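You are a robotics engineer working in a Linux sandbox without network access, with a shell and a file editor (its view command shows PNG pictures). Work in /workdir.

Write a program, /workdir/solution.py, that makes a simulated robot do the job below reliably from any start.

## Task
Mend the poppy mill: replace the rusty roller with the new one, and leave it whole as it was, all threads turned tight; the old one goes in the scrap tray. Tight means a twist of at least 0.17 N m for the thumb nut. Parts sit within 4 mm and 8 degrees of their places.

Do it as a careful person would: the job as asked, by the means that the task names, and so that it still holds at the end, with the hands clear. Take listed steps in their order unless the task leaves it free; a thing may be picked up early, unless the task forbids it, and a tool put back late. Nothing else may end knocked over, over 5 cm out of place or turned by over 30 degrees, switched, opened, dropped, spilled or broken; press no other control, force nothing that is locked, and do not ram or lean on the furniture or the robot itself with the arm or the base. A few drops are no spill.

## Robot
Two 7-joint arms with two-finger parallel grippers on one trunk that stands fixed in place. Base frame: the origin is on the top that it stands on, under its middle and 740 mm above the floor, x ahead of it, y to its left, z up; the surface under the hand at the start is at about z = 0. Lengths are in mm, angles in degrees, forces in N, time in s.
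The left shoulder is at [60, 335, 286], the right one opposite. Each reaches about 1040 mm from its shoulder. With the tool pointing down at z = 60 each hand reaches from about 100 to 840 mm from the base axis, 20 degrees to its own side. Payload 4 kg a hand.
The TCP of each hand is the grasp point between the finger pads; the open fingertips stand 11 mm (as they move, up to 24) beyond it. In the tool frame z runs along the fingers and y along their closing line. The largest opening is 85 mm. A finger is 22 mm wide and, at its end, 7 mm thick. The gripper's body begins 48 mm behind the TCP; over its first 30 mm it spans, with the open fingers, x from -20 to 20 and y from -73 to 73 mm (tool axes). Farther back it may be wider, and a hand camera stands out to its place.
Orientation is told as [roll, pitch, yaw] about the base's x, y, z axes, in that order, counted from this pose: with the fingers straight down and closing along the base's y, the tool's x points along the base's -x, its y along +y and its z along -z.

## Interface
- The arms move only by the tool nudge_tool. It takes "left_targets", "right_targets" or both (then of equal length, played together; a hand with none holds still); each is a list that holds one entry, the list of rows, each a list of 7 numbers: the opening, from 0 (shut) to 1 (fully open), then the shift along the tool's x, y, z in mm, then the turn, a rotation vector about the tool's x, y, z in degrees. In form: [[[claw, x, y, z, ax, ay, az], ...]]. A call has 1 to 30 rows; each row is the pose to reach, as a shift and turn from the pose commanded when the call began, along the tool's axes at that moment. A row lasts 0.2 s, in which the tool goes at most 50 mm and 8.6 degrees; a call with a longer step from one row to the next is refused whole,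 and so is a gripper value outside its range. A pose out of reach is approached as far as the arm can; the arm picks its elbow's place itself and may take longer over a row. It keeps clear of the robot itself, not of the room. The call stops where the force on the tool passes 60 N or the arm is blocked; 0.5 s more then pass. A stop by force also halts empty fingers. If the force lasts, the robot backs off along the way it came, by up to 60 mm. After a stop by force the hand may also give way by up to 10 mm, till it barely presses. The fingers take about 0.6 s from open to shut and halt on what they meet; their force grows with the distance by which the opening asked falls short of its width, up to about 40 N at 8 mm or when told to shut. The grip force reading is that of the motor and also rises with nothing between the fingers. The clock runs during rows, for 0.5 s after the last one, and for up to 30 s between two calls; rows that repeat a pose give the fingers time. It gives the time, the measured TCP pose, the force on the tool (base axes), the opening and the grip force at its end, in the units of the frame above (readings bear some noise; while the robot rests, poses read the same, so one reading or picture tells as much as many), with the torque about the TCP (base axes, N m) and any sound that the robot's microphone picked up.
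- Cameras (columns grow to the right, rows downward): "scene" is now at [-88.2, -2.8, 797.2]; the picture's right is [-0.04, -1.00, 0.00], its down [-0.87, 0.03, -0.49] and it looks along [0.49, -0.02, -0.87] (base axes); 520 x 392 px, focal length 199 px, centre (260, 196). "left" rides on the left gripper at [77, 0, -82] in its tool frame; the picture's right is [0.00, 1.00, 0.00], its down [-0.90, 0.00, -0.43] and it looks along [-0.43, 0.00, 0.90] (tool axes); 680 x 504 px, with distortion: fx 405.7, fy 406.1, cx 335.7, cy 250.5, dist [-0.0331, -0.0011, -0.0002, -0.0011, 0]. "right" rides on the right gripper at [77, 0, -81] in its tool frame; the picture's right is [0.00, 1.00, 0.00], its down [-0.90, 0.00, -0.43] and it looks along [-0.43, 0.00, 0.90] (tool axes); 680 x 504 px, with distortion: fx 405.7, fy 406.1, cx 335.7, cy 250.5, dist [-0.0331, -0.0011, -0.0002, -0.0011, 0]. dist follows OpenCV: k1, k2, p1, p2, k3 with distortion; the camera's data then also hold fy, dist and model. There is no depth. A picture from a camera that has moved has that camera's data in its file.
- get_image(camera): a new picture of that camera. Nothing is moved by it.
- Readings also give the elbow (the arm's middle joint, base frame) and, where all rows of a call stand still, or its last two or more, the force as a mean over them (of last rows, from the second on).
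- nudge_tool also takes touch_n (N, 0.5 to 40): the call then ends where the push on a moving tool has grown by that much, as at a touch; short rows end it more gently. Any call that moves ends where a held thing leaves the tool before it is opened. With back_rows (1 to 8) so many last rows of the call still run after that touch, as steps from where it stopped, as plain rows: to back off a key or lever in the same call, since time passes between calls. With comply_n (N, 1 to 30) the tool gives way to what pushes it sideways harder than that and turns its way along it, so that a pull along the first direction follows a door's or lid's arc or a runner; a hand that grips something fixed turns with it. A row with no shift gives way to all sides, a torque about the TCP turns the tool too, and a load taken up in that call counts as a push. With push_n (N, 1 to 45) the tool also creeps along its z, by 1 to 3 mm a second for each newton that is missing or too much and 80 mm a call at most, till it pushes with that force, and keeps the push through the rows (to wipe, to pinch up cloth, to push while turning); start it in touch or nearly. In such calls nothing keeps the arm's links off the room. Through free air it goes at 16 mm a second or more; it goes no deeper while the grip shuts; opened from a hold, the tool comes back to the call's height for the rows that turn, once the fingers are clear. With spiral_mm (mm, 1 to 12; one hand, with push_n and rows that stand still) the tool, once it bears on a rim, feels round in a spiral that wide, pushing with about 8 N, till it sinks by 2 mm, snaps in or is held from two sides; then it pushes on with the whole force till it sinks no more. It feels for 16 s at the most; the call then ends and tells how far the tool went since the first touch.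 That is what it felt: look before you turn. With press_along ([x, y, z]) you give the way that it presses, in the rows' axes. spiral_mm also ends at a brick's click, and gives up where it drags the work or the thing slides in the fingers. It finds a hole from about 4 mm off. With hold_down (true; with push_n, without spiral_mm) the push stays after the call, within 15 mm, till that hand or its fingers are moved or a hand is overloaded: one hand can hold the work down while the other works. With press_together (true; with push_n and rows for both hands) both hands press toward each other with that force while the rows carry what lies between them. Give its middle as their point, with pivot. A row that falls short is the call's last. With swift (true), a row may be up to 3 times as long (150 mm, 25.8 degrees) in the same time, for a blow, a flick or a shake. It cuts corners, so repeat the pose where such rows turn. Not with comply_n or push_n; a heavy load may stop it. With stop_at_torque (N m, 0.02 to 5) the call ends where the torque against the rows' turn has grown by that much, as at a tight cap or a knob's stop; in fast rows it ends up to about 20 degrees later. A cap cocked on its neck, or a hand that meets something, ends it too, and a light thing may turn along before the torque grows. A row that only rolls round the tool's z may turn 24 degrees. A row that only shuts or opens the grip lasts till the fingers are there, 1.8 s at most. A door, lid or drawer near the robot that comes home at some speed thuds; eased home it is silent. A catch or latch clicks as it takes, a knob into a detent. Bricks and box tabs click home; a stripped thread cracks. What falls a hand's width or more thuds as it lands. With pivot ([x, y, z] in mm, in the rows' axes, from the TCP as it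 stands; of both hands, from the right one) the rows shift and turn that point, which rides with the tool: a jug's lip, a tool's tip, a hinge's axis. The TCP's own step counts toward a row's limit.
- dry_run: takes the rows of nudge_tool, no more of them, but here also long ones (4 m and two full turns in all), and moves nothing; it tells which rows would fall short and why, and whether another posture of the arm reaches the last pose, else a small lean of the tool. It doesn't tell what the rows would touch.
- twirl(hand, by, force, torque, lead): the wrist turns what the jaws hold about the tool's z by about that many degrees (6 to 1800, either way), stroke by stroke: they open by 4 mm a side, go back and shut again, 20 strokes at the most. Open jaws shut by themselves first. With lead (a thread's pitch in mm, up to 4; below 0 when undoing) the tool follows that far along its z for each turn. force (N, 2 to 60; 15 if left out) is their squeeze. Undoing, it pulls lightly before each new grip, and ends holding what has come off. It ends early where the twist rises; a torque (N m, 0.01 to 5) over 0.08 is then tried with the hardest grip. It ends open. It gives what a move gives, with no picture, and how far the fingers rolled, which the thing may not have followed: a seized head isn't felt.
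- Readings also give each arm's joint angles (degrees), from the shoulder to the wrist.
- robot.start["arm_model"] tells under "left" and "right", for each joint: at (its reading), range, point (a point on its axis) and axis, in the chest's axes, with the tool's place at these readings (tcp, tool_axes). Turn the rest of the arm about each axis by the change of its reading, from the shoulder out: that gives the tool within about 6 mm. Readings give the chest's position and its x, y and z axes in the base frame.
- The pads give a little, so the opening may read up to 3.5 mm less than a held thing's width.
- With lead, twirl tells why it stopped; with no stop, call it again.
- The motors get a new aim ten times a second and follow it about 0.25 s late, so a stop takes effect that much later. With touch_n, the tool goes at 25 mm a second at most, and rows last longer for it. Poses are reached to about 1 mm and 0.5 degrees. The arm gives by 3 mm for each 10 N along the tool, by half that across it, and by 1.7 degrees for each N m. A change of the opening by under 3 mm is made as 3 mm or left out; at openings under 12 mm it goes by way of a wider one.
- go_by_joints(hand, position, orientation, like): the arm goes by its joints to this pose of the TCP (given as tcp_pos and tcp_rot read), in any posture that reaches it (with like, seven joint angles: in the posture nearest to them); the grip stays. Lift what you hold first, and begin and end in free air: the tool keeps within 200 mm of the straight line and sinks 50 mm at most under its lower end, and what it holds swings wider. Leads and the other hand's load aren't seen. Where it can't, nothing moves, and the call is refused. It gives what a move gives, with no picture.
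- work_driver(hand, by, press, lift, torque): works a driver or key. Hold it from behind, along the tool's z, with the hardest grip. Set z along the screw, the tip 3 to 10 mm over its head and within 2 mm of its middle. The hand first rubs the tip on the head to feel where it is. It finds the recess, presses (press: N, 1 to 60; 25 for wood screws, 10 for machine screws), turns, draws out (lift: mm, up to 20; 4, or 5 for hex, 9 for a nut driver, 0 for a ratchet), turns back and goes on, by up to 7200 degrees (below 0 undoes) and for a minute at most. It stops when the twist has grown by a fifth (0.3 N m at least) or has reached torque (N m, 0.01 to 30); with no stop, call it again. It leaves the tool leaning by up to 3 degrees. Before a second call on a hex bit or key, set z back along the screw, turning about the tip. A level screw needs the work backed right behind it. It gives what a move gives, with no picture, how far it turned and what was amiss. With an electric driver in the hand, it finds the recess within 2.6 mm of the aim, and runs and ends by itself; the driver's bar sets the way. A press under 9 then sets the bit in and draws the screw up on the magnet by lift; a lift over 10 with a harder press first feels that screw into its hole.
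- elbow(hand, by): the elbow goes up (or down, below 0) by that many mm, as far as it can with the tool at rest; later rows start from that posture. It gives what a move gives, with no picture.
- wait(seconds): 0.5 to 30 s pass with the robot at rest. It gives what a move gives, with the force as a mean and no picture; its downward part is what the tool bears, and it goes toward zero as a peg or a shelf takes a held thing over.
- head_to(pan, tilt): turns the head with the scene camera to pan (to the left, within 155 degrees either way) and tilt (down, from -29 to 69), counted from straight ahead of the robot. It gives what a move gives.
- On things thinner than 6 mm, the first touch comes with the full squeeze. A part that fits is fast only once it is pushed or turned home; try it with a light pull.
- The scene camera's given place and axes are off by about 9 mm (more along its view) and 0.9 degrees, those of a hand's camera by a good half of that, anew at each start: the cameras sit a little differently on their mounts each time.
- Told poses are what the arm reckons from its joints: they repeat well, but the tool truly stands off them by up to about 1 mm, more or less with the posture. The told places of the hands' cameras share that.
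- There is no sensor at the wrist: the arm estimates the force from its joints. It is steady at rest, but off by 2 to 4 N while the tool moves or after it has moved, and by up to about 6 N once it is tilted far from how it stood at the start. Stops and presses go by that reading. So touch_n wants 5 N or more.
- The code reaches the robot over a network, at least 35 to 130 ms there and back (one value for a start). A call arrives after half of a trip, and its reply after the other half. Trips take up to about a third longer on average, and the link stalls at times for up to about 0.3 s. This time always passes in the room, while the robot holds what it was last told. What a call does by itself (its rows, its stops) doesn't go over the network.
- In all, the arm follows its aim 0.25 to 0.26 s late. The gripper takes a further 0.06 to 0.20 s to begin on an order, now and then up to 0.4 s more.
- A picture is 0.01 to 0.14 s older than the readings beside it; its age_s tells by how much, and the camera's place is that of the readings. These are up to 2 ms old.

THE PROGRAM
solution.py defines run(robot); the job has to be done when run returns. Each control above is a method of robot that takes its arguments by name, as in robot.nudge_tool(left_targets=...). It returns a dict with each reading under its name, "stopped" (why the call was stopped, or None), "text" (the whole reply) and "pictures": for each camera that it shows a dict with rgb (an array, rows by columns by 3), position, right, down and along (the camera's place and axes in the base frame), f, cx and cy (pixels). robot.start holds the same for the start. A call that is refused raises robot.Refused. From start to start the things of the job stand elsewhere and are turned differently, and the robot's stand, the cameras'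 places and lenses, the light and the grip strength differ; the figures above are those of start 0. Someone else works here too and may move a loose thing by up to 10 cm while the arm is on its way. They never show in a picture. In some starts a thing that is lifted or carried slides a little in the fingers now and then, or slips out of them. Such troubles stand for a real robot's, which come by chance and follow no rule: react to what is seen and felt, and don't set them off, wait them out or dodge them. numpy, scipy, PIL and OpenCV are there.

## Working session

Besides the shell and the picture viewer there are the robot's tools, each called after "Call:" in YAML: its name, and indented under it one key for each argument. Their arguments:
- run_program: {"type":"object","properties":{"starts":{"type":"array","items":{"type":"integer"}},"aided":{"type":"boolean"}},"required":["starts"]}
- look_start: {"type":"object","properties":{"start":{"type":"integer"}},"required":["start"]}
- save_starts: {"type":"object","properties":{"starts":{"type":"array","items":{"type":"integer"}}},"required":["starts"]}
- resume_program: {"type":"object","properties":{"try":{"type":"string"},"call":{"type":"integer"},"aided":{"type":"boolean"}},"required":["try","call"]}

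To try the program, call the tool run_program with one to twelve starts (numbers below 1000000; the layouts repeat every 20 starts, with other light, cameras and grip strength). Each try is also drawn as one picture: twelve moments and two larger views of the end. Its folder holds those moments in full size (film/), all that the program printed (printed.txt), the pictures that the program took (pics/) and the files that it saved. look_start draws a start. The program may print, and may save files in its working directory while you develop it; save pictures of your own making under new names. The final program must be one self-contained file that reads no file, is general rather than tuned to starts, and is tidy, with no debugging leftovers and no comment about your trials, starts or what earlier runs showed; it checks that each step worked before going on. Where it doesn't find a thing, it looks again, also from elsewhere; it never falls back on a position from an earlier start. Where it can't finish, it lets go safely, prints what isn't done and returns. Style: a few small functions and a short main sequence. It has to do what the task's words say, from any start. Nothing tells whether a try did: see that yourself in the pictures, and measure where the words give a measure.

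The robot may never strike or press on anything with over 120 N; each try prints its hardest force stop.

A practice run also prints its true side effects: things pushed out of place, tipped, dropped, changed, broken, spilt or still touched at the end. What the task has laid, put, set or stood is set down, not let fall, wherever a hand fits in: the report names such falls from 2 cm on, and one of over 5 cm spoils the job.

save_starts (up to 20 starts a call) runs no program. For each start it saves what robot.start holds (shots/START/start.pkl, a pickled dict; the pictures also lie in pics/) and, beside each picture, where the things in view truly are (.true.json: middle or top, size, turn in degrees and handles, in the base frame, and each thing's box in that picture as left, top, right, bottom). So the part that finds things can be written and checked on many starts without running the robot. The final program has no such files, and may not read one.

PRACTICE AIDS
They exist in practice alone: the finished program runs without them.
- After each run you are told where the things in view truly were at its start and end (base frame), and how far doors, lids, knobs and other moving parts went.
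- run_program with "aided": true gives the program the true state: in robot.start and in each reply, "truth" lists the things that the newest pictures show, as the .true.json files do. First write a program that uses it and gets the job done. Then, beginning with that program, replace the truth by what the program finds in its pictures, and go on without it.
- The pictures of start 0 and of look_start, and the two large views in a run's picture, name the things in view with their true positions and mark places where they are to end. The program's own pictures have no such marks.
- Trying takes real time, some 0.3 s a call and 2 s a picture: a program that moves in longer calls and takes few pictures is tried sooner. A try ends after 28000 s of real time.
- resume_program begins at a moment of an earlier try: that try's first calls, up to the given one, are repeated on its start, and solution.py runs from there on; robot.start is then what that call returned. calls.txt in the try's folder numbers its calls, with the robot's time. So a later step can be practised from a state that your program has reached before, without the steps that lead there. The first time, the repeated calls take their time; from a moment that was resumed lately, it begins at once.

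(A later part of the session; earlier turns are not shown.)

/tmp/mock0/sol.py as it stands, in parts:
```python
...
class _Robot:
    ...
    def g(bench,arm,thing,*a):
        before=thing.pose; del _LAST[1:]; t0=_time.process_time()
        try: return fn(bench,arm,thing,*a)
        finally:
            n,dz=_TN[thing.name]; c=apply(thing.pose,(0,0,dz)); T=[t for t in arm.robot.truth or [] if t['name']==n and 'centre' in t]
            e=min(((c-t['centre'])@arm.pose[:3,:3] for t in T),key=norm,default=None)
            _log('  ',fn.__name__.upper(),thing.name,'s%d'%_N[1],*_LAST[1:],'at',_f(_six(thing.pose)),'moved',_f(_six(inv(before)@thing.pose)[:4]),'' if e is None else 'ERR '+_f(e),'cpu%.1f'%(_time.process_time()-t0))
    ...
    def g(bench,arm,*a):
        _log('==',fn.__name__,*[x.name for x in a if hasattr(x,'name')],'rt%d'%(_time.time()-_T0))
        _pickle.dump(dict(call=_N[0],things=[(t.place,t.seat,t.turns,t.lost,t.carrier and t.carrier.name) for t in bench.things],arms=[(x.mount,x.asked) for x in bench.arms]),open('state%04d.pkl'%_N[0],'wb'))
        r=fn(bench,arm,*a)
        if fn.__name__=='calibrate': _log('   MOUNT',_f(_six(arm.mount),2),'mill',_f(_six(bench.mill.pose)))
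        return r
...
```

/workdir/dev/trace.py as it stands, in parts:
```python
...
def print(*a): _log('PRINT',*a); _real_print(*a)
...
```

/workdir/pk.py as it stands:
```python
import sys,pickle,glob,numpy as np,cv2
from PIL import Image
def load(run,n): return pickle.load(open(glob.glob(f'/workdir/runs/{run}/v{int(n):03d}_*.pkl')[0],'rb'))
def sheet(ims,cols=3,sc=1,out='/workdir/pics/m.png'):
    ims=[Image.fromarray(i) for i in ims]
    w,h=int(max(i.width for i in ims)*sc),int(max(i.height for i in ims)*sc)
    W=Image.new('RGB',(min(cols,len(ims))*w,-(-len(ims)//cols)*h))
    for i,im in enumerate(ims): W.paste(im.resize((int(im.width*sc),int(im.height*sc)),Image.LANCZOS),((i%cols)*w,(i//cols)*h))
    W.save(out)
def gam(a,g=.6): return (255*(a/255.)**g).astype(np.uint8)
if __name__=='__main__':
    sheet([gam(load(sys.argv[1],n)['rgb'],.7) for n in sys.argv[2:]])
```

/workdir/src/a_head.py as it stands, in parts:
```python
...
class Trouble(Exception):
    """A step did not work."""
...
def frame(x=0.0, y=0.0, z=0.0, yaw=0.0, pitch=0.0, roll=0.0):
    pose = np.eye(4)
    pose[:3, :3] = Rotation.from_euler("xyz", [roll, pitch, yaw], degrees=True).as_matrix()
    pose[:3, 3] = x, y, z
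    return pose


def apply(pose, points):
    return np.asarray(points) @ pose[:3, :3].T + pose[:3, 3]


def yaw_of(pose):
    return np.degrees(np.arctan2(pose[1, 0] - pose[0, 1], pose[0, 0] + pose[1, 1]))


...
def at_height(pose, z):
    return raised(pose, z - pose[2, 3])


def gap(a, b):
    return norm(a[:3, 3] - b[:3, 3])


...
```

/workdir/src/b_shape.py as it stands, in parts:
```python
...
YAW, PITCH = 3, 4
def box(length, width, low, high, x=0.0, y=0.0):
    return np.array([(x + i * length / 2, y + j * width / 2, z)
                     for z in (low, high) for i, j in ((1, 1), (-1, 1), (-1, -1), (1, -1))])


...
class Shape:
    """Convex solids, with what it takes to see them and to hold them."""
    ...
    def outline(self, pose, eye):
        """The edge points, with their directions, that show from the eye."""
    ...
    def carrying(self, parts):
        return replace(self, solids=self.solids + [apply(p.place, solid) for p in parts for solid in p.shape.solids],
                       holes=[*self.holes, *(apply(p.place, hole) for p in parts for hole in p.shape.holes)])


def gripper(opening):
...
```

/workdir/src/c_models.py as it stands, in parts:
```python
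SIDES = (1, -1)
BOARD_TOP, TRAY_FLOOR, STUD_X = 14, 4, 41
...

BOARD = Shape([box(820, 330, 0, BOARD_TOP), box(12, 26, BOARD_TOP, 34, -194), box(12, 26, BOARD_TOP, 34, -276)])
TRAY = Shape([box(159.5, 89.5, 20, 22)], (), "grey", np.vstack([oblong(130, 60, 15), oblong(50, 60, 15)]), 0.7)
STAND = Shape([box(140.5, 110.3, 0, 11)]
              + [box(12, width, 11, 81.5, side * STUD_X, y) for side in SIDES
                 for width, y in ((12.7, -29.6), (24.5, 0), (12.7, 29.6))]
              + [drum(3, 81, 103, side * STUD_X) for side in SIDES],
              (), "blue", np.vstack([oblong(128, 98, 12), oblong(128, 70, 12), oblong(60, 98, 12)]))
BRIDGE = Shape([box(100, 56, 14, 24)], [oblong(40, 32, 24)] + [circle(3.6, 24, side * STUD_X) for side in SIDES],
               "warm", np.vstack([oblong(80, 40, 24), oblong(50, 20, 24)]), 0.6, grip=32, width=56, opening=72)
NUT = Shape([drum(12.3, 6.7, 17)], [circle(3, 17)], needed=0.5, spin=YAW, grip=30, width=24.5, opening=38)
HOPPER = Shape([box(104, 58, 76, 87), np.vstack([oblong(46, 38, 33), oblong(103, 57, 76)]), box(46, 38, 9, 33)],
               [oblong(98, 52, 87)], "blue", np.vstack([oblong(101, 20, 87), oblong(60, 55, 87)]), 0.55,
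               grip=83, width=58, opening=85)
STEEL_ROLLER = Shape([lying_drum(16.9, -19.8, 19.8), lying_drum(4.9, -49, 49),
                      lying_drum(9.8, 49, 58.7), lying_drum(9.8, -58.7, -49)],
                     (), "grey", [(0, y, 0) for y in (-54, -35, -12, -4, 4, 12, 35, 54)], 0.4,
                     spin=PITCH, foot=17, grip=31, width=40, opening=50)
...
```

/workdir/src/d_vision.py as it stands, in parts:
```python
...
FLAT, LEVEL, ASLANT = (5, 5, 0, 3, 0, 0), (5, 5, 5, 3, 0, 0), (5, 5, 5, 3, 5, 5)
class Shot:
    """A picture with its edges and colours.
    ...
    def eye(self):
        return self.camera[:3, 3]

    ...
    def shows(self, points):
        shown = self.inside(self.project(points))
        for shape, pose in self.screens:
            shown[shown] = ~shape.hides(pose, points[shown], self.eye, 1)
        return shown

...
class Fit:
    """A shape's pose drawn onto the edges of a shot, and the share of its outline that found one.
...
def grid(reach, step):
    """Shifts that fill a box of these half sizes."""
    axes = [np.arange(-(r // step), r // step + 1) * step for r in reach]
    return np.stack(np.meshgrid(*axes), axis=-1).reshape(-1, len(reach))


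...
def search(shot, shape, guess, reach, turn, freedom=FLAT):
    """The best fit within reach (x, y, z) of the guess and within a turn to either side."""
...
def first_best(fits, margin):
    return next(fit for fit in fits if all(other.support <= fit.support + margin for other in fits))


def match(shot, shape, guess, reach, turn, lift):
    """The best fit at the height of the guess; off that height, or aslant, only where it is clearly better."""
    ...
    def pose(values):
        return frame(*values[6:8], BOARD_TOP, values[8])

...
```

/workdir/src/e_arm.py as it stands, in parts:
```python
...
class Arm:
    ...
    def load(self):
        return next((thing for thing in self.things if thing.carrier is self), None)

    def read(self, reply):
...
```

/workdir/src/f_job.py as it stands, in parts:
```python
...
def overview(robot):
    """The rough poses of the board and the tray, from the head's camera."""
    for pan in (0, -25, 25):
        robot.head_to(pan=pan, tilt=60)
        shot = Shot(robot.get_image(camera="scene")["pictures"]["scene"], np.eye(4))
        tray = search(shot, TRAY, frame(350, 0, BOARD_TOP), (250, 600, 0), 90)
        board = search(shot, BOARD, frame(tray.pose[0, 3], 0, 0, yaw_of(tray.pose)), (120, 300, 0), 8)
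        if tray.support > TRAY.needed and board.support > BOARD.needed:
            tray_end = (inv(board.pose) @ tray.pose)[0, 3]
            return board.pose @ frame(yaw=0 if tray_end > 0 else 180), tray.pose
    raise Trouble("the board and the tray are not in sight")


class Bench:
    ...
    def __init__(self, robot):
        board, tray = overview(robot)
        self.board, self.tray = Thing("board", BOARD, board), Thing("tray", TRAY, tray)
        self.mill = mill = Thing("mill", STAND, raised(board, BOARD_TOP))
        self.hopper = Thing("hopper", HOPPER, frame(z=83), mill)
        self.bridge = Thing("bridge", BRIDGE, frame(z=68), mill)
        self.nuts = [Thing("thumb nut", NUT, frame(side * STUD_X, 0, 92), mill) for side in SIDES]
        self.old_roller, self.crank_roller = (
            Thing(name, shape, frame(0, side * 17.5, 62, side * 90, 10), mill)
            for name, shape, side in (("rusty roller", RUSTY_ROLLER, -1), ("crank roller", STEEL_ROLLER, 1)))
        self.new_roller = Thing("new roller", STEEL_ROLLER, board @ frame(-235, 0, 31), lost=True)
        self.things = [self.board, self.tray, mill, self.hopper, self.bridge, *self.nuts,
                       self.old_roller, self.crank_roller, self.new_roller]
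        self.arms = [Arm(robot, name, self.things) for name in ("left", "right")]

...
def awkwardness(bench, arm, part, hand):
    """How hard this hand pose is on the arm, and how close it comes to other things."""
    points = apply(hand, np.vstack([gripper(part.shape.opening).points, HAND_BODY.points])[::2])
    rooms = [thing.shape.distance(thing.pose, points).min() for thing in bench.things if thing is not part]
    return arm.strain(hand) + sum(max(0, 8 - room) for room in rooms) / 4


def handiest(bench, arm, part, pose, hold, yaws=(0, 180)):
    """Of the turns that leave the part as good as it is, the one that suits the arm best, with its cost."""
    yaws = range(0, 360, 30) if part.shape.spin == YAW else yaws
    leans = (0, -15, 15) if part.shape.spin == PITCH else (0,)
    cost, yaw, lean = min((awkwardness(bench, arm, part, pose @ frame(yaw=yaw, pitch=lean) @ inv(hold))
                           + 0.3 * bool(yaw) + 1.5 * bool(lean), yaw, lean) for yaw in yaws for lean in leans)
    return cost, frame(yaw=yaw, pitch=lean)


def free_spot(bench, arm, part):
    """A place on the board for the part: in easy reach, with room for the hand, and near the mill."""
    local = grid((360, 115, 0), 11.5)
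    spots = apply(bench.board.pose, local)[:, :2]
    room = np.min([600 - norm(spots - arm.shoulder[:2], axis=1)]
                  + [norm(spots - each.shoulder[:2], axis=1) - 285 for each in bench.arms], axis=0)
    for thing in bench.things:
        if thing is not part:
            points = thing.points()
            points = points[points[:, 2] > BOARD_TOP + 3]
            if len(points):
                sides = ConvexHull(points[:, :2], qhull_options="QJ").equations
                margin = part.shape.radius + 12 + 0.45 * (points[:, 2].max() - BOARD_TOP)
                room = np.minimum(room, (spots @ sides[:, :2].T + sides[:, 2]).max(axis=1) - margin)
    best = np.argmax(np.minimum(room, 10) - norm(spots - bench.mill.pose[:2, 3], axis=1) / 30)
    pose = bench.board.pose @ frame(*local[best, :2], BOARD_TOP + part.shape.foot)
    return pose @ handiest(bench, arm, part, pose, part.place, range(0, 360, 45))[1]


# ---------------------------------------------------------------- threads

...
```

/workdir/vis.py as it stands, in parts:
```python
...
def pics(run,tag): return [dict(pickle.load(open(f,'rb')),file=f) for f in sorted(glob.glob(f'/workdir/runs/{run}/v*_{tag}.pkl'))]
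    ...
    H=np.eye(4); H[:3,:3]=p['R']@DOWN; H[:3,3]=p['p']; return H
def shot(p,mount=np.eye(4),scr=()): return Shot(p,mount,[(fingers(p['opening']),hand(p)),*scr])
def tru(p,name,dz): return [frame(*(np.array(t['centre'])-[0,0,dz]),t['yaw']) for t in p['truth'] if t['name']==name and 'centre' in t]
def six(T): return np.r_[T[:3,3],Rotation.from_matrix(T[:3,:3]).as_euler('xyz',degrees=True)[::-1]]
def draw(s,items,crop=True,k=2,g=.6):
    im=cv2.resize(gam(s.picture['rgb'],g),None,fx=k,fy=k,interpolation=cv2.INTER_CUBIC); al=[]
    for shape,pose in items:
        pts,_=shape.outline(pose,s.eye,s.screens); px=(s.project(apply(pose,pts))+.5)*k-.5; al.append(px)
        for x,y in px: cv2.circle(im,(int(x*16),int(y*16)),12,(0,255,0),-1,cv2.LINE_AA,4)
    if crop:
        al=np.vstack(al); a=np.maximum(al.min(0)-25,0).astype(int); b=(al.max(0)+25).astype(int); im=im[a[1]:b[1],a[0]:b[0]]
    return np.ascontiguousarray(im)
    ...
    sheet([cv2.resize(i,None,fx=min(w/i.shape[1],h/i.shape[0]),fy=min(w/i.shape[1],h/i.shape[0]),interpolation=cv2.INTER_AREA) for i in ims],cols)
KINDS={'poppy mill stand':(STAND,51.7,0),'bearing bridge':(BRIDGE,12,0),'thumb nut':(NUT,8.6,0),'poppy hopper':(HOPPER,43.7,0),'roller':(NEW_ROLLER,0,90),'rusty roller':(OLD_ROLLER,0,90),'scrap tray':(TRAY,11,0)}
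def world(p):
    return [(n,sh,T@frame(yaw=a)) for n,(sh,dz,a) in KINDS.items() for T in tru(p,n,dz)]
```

View /workdir/pics/m.png

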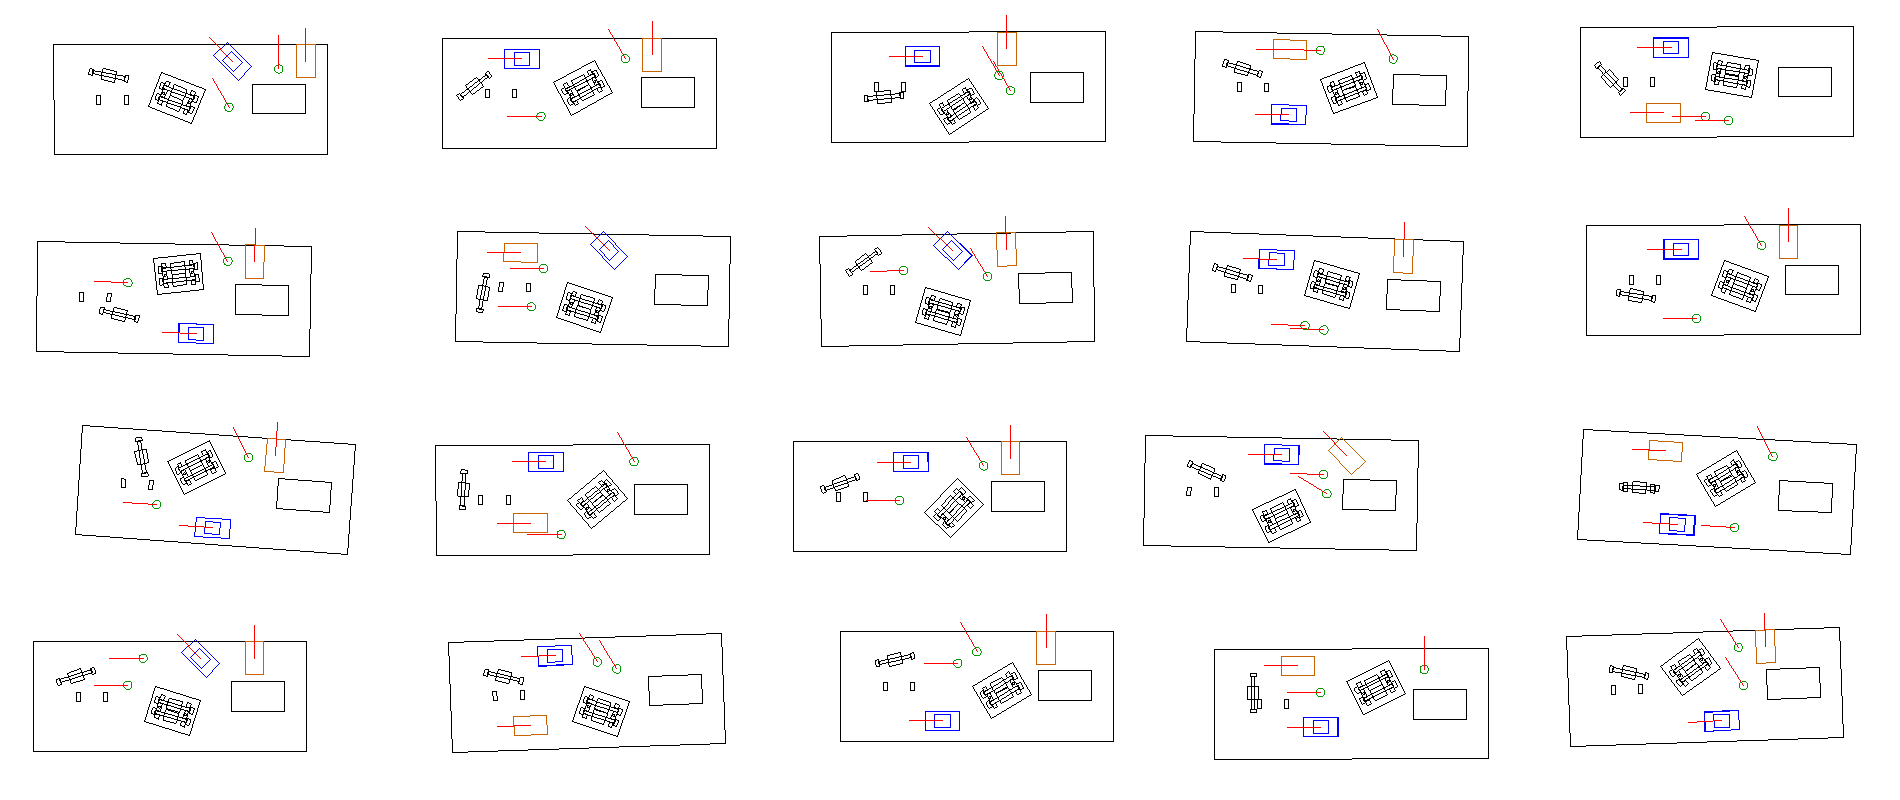

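```bash
cd /workdir; python3 - <<'E'
s=open('vis.py').read()
s=s.replace("fingers(","gripper(").replace("pts,_=shape.outline(pose,s.eye,s.screens);","pts,_=shape.outline(pose,s.eye); pts=pts[s.shows(apply(pose,pts))];").replace("NEW_ROLLER","STEEL_ROLLER").replace("OLD_ROLLER","RUSTY_ROLLER")
open('vis.py','w').write(s)
E
cat > t_scene.py <<'E'
from vis import *
import json,sys
ims=[]
for n in range(20):
    p=pickle.load(open(f'shots/{n}/start.pkl','rb'))['pictures']['scene']; p['truth']=json.load(open(f'shots/{n}/pics/000_scene.true.json'))['things']
    s=Shot(p,np.eye(4)); T=tru(p,'poppy mill board',17)[0]
    tray = search(s, TRAY, frame(350, 0, BOARD_TOP), (250, 600, 0), 90)
    b = search(s, BOARD, frame(tray.pose[0, 3], 0, 0, yaw_of(tray.pose)), (120, 300, 0), 8)
    f=search(s,BOARD,T,(30,30,0),1); g=Fit(s,BOARD,f.pose,ASLANT); c=search(s, BOARD, frame(tray.pose[0, 3], 0, 0, yaw_of(tray.pose)), (120, 300, 0), 8,LEVEL)
    print(n,'%.2f %d | %.2f %.2f | %.2f %d'%(b.support,gap(b.pose,T),f.support,g.support,c.support,gap(c.pose,T)),six(inv(T)@g.pose))
    if n in(15,0): ims.append(draw(s,[(BOARD,b.pose)],False))
sheet(ims,2,.9)
E
python3 t_scene.py
```

```text
0 0.77 12 | 0.77 0.78 | 0.77 12 [ 9.64 -1.21 -4.52  0.76 -1.18 -1.7 ]
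1 0.64 9 | 0.63 0.74 | 0.75 11 [ 6.37  2.77 -9.32  0.26 -0.29 -0.19]
2 0.72 9 | 0.72 0.70 | 0.71 13 [-7.56  9.07 -4.3  -1.04  0.04 -0.01]
3 0.68 11 | 0.81 0.86 | 0.70 16 [ -0.4  -10.5    8.63  -0.29   0.44  -1.45]
4 0.69 13 | 0.82 0.83 | 0.68 11 [-0.39 10.73  3.66 -0.18  0.31  0.47]
5 0.79 9 | 0.77 0.80 | 0.80 13 [ 2.16 -7.45  6.38  0.43 -0.33 -0.96]
6 0.69 19 | 0.68 0.80 | 0.82 24 [-18.37  -5.33 -15.24   1.54   0.01  -0.63]
7 0.55 13 | 0.74 0.80 | 0.66 22 [13.51 12.15 -8.33 -1.11 -0.2   1.  ]
8 0.58 9 | 0.75 0.83 | 0.66 16 [ 3.09 -9.7   9.26 -0.85 -0.18 -0.67]
9 0.67 27 | 0.78 0.80 | 0.67 25 [-5.46 23.8   4.27  0.05 -0.25  0.55]
10 0.46 11 | 0.61 0.74 | 0.62 26 [  0.17  11.77 -22.21   0.54  -0.12   0.13]
11 0.77 22 | 0.76 0.76 | 0.77 22 [-12.06  16.91  -1.3    0.27  -0.01   2.01]
12 0.73 24 | 0.73 0.77 | 0.78 25 [20.98 -3.55 -5.96 -0.16 -1.35 -0.77]
13 0.76 19 | 0.74 0.76 | 0.76 20 [ -2.03 -18.52   3.31  -0.07  -0.47  -1.73]
14 0.51 16 | 0.59 0.68 | 0.63 12 [-2.68 -8.58 -7.26  0.23  0.63 -0.72]
15 0.46 209 | 0.70 0.80 | 0.65 25 [  8.17 -14.33  20.23   0.01  -0.51  -0.64]
16 0.71 15 | 0.72 0.83 | 0.82 23 [ -8.13 -10.69  20.16  -0.12  -0.06  -1.66]
17 0.82 8 | 0.83 0.83 | 0.82 9 [-8.13  0.81 -3.46  0.4   0.23 -0.18]
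18 0.65 24 | 0.65 0.72 | 0.72 24 [ -5.36 -19.83 -12.12  -0.06   0.06  -0.44]
19 0.81 24 | 0.81 0.82 | 0.79 21 [ 16.07 -17.15  -2.52  -0.1   -0.13   0.02]
```

```bash
cd /workdir; python3 - <<'E'
s=open('src/f_job.py').read()
s=s.replace("(120, 300, 0), 8)","(120, 300, 30), 8, LEVEL)").replace("return board.pose @ frame(yaw=0 if","return at_height(board.pose, 0) @ frame(yaw=0 if")
a=s.index("def free_spot("); b=s.index("# ---------------------------------------------------------------- threads")
s=s[:a]+'''def free_spot(bench, arm, part):
    """A place on the board for the part: in easy reach, with room for the hand, and near the tray."""
    local, board = grid((350, 110, 0), 10), bench.board.pose
    spots, outline = apply(board, local)[:, :2], part.shape.points[:, :2] @ board[:2, :2].T
    rooms = [norm(spots - each.shoulder[:2], axis=1) - 280 for each in bench.arms]
    rooms.append(600 - norm(spots - arm.shoulder[:2], axis=1))
    for thing in bench.things:
        points = thing.points()
        points = points[points[:, 2] > BOARD_TOP + 3]
        if thing is not part and len(points) > 3:
            sides = ConvexHull(points[:, :2], qhull_options="QJ").equations.T
            gaps = spots @ sides[:2] + sides[2] + (outline @ sides[:2]).min(axis=0)
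            rooms.append(gaps.max(axis=1) - 15 - 0.4 * (points[:, 2].max() - BOARD_TOP))
    best = np.argmax(np.min(rooms, axis=0, initial=15) - norm(spots - bench.tray.pose[:2, 3], axis=1) / 30)
    pose = board @ frame(*local[best, :2], BOARD_TOP + part.shape.foot)
    return pose @ handiest(bench, arm, part, pose, part.place)[1]


'''+s[b:]
s=s.replace("def handiest(bench, arm, part, pose, hold, yaws=(0, 180)):","def handiest(bench, arm, part, pose, hold):").replace("    yaws = range(0, 360, 30) if part.shape.spin == YAW else yaws\n","    yaws = range(0, 360, 30 if part.shape.spin == YAW else 180)\n")
open('src/f_job.py','w').write(s)
s=open('src/c_models.py').read()
s=s.replace("BOARD = Shape([box(820, 330, 0, BOARD_TOP), box(12, 26, BOARD_TOP, 34, -194), box(12, 26, BOARD_TOP, 34, -276)])","BOARD = Shape([box(820, 330, 0, BOARD_TOP)] + [box(12, 26, BOARD_TOP, 34, x) for x in (-194, -276)], needed=0.55)")
open('src/c_models.py','w').write(s)
E
python3 t_park.py | cut -c1-60
```

```text
0 11 0 9 0.0>0.8 0.4>0.4 0.4>0.4 0.0>1.3 r2.9/0 r1.6/0 l0.3/
1 7 0 5 0.7>0.9 0.7>0.4 0.7>0.4 0.7>0.2 r2.1/0 r0.7/0 l0.6/0
2 12 0 10 0.6>1.0 0.7>0.4 0.7>0.4 0.6>0.3 r2.1/0 r0.3/0 l0.2
3 14 0 15 0.5>0.8 0.7>0.6 0.7>0.4 0.5>0.2 r2.1/0 r0.3/0 l0.3
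4 11 0 6 0.2>0.9 0.6>0.5 0.5>0.5 0.2>0.2 r2.4/0 r0.3/0 l0.5/
5 11 0 6 0.3>0.1 0.7>0.4 0.6>0.4 0.3>1.0 r2.3/0 r0.8/0 l1.5/
6 19 1 26 0.0>0.5 0.4>0.4 0.4>0.4 0.0>0.2 r2.8/0 r0.3/0 l1.1
7 20 0 9 0.0>0.9 0.4>0.4 0.4>0.4 0.0>0.4 r2.9/0 r0.3/0 l0.6/
8 13 0 11 0.1>0.7 0.5>0.4 0.4>0.5 0.1>0.0 r2.7/0 r0.7/0 l0.0
9 the board and the tray are not in sight 0.1>1.0 0.5>0.4 0.
10 12 0 10 0.7>1.0 0.7>0.4 0.7>0.4 0.7>0.1 r2.0/0 r1.4/0 l0.
11 22 0 21 0.9>0.8 0.7>0.6 0.7>0.4 0.9>0.2 r2.0/0 r1.8/0 l1.
12 25 0 19 0.8>0.6 0.7>0.4 0.7>0.6 0.8>0.1 r2.0/0 r0.4/0 l0.
13 20 0 17 0.3>0.4 0.7>0.5 0.6>0.6 0.3>0.3 r2.3/0 r0.5/0 l0.
14 9 0 14 0.8>0.8 0.7>0.5 0.7>0.4 0.8>0.0 r2.0/0 r1.4/0 l0.8
15 18 0 14 0.0>0.6 0.4>0.4 0.4>0.6 0.0>1.6 r3.0/0 r0.4/0 l0.
16 17 0 11 0.1>1.0 0.4>0.4 0.4>0.4 0.1>0.3 r2.8/0 r0.3/0 l0.
17 8 0 11 1.0>1.1 0.7>0.4 0.7>0.7 1.0>0.1 r2.8/0 r0.3/0 l0.5
18 20 0 29 0.9>1.0 0.7>0.4 0.7>0.5 0.9>0.2 r2.0/0 r3.0/0 l1.
19 21 0 23 0.7>0.2 0.7>0.4 0.7>0.4 0.7>1.1 r2.0/0 r0.3/0 l0.
```

View /workdir/pics/m.png

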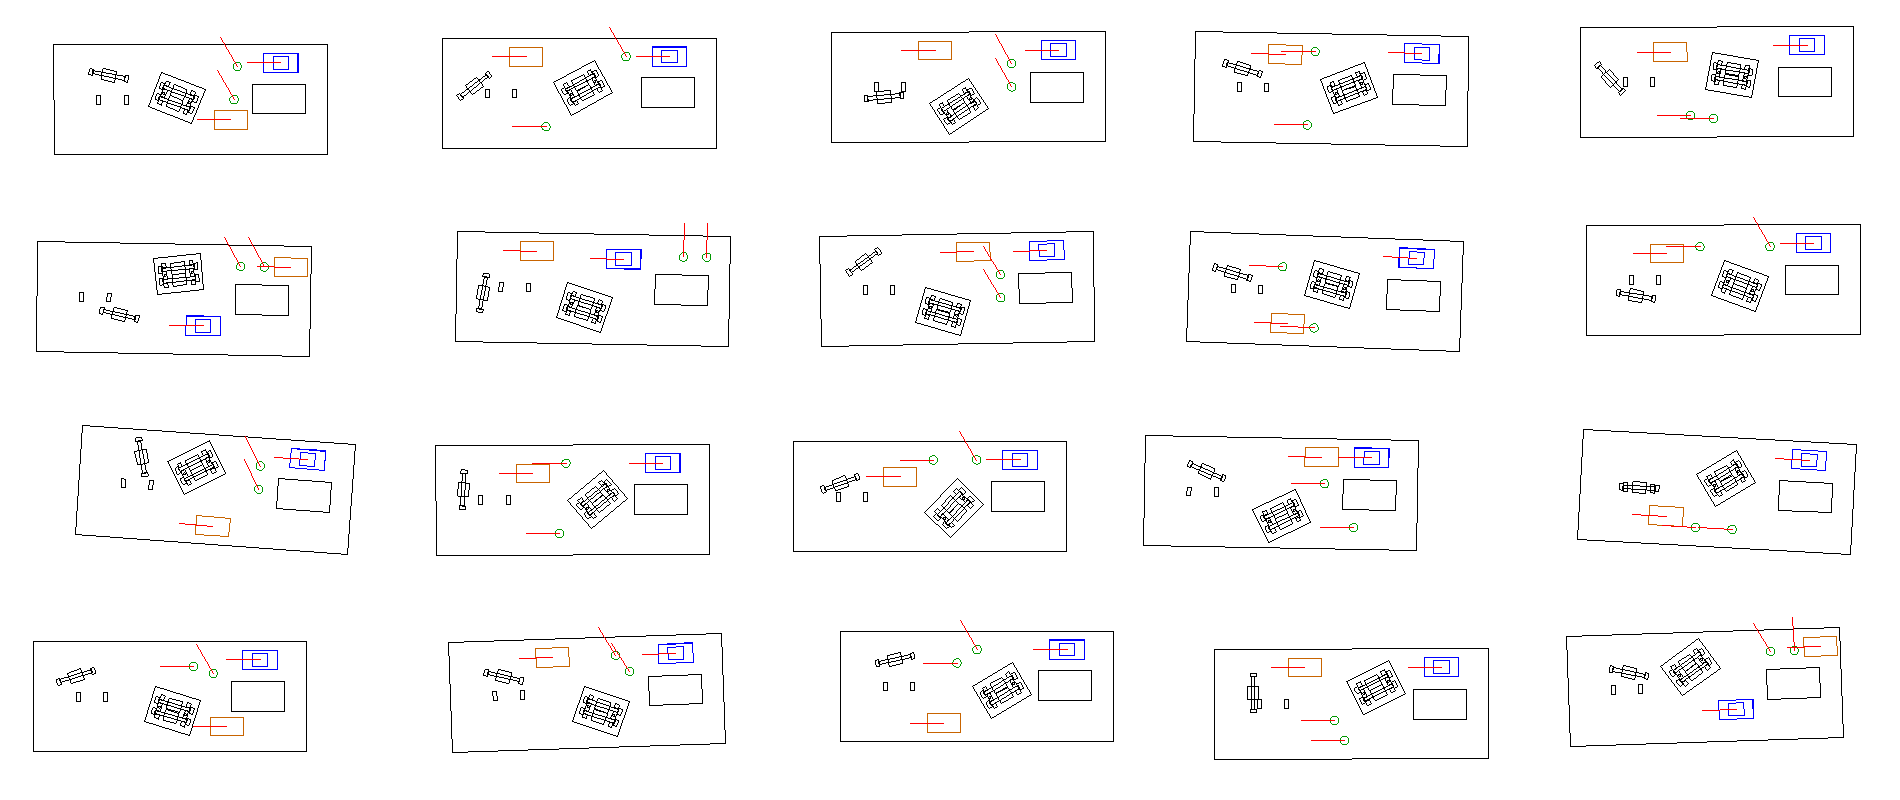

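```bash
cd /workdir; cat > t_scene.py <<'E'
from vis import *
import json,sys
ims=[]
for n in range(20):
    p=pickle.load(open(f'shots/{n}/start.pkl','rb'))['pictures']['scene']; p['truth']=json.load(open(f'shots/{n}/pics/000_scene.true.json'))['things']
    s=Shot(p,np.eye(4)); T=tru(p,'poppy mill board',17)[0]
    tray = search(s, TRAY, frame(350, 0, BOARD_TOP), (250, 600, 0), 90); o=[]
    for k in range(4):
        b = search(s, BOARD, frame(tray.pose[0, 3]+4*k, 3*k, 0, yaw_of(tray.pose)+.7*k), (120, 300, 30), 8,LEVEL); o.append('%.2f %d'%(b.support,gap(b.pose,T)))
        if gap(b.pose,T)>45 or b.support<.55: print(six(inv(T)@b.pose))
    print(n,' | '.join(o))
    r,g,b=cv2.GaussianBlur(np.float32(p['rgb']),(0,0),1.2).transpose(2,0,1)+5
    ims.append(np.uint8(np.clip((g/r-.5)*500,0,255))[70:310,110:410])
sheet(ims,5,1)
E
python3 t_scene.py
```

```text
0 0.77 12 | 0.75 13 | 0.77 13 | 0.77 12
1 0.75 12 | 0.75 12 | 0.75 12 | 0.75 12
2 0.71 13 | 0.71 13 | 0.71 13 | 0.71 13
3 0.70 16 | 0.70 15 | 0.70 13 | 0.70 13
4 0.68 11 | 0.70 13 | 0.70 13 | 0.70 13
5 0.80 13 | 0.81 11 | 0.81 10 | 0.80 10
6 0.81 25 | 0.81 25 | 0.81 25 | 0.81 25
7 0.66 22 | 0.66 22 | 0.66 22 | 0.66 22
8 0.66 16 | 0.66 16 | 0.66 15 | 0.67 14
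[-167.87   11.95   29.08 -179.64    0.      0.  ]
[-168.52    9.49   27.19 -179.08    0.      0.  ]
[-192.83   27.16   -4.71 -179.75    0.      0.  ]
[-192.89   27.19   -4.74 -179.74    0.      0.  ]
9 0.55 170 | 0.55 170 | 0.54 194 | 0.54 194
10 0.62 27 | 0.62 27 | 0.62 27 | 0.62 27
11 0.77 22 | 0.78 24 | 0.78 24 | 0.78 25
12 0.78 25 | 0.80 25 | 0.79 25 | 0.78 25
13 0.76 20 | 0.77 20 | 0.77 20 | 0.77 20
14 0.63 12 | 0.63 12 | 0.64 12 | 0.63 12
15 0.64 27 | 0.64 27 | 0.64 27 | 0.64 27
16 0.82 27 | 0.83 27 | 0.82 27 | 0.82 27
17 0.82 9 | 0.83 9 | 0.82 9 | 0.82 9
18 0.72 24 | 0.72 24 | 0.72 24 | 0.72 24
19 0.79 21 | 0.80 19 | 0.80 19 | 0.80 19
```

```bash
cd /workdir; python3 - <<'E'
s=open('src/f_job.py').read()
a=s.index("        board = search(shot, BOARD"); b=s.index('    raise Trouble("the board and')
s=s[:a]+'''        ends = [tray.pose @ frame(yaw=yaw) @ frame(-250, 0, -BOARD_TOP) for yaw in (0, 180)]
        board = first_best([search(shot, BOARD, guess, (80, 80, 30), 5, LEVEL) for guess in ends], 0)
        if tray.support > TRAY.needed and board.support > BOARD.needed:
            return at_height(board.pose, 0), tray.pose
'''+s[b:]
s=s.replace('"""The rough poses of the board and the tray, from the head\'s camera."""','"""The rough poses of the board and of the tray at its one end, from the head\'s camera."""')
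open('src/f_job.py','w').write(s)
s=open('src/c_models.py').read().replace("needed=0.55)\nTRAY","needed=0.5)\nTRAY"); open('src/c_models.py','w').write(s)
E
python3 t_park.py | cut -c1-12 | tr '\n' '|' &
python3 - <<'E'
from vis import *
from types import SimpleNamespace as N
M=pickle.load(open('mounts.pkl','rb')); rng=np.random.default_rng(0)
parts=[N(shape=HOPPER,place=frame(z=83)),N(shape=BRIDGE,place=frame(z=68))]+[N(shape=NUT,place=frame(s*41,0,92)) for s in SIDES]+[N(shape=STEEL_ROLLER,place=frame(0,s*17.5,62,90)) for s in SIDES]
MILL=STAND.carrying(parts); out=[]
for run in [os.path.basename(d) for d in sorted(glob.glob('runs/009*'))]:
    p=pics(run,'tray')[0]; s=shot(p,M[run,'right'],[(b,c) for a,b,c in world(p) if b is not TRAY]); T=tru(p,'poppy mill board',17)[0]
    f=search(s,BOARD,T@frame(*rng.uniform(-25,25,2),0,1),(40,40,0),3); o='%s board %.2f %s'%(run[-3:],f.support,six(inv(T)@f.pose)[[0,1,3]])
    for p in pics(run,'cal')[1::3]:
        T=tru(p,'poppy mill stand',52)[0]; f=match(shot(p),MILL,frame(*T[:2,3]+rng.uniform(-90,90,2),14,-90),170,90,20); o+=' mill %.2f %s'%(f.support,six(inv(T)@f.pose)[:4].round())
    out.append(o)
print('\n'+'\n'.join(out))
E
wait
```

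```text
0 13 1 9 0.0|1 7 0 5 0.7>|2 12 0 10 0.|3 12 0 15 0.|4 12 0 6 0.2|5 9 0 6 0.3>|6 19 1 26 0.|7 20 0 9 0.0|8 11 0 11 0.|9 23 0 24 0.|10 11 0 10 0|11 22 0 21 0|12 24 0 19 0|13 20 0 17 0|14 8 0 14 0.|15 18 0 14 0|16 18 0 11 0|17 8 0 11 1.|18 20 0 29 0|19 23 0 23 0|
103 board 0.44 [-3.53  2.64 -0.17] mill 0.74 [-1.  1.  0.  0.] mill 0.62 [ 0.  2. 14. -0.]
104 board 0.49 [-1.1   2.26 -0.02] mill 0.83 [ 5.  1. -1.  0.] mill 0.77 [-5.  1.  7.  0.]
105 board 0.46 [-1.53  3.33 -0.17] mill 0.68 [ -1.   4. -11.   1.] mill 0.80 [-5.  3. -3. -0.]
106 board 0.45 [-1.15  3.22  0.35] mill 0.76 [-1.  6.  0.  0.] mill 0.85 [-1. -1. -5.  0.]
108 board 0.42 [-0.48  2.43 -0.5 ] mill 0.79 [-2.  3.  0.  1.] mill 0.83 [-3.  3. -3.  0.]
109 board 0.42 [-1.95  5.23 -0.4 ] mill 0.79 [-3. -6. -4. -0.] mill 0.56 [-4.  4.  0. -0.]
110 board 0.52 [-0.92 -0.31 -0.02] mill 0.82 [-1. -2.  4. -0.] mill 0.75 [  5. -10. -12.  -0.]
111 board 0.47 [-1.69  5.62 -0.33] mill 0.79 [1. 4. 0. 0.] mill 0.60 [-2. -6.  0. -1.]
112 board 0.41 [-2.75  0.9   0.1 ] mill 0.82 [ 2. -1. -3. -0.] mill 0.54 [-6. -2.  0.  1.]
113 board 0.49 [-1.73  3.31 -0.78] mill 0.82 [ 2. -2. -5. -1.] mill 0.69 [ 5. -1. -5. -1.]
116 board 0.39 [-1.23  1.21  0.05] mill 0.68 [ 3. -6.  8.  1.] mill 0.83 [-3. -3. -5.  0.]
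117 board 0.39 [-3.63  1.25  0.35] mill 0.79 [-3. -2. -6. -0.] mill 0.61 [-0.  2. -5.  0.]
```

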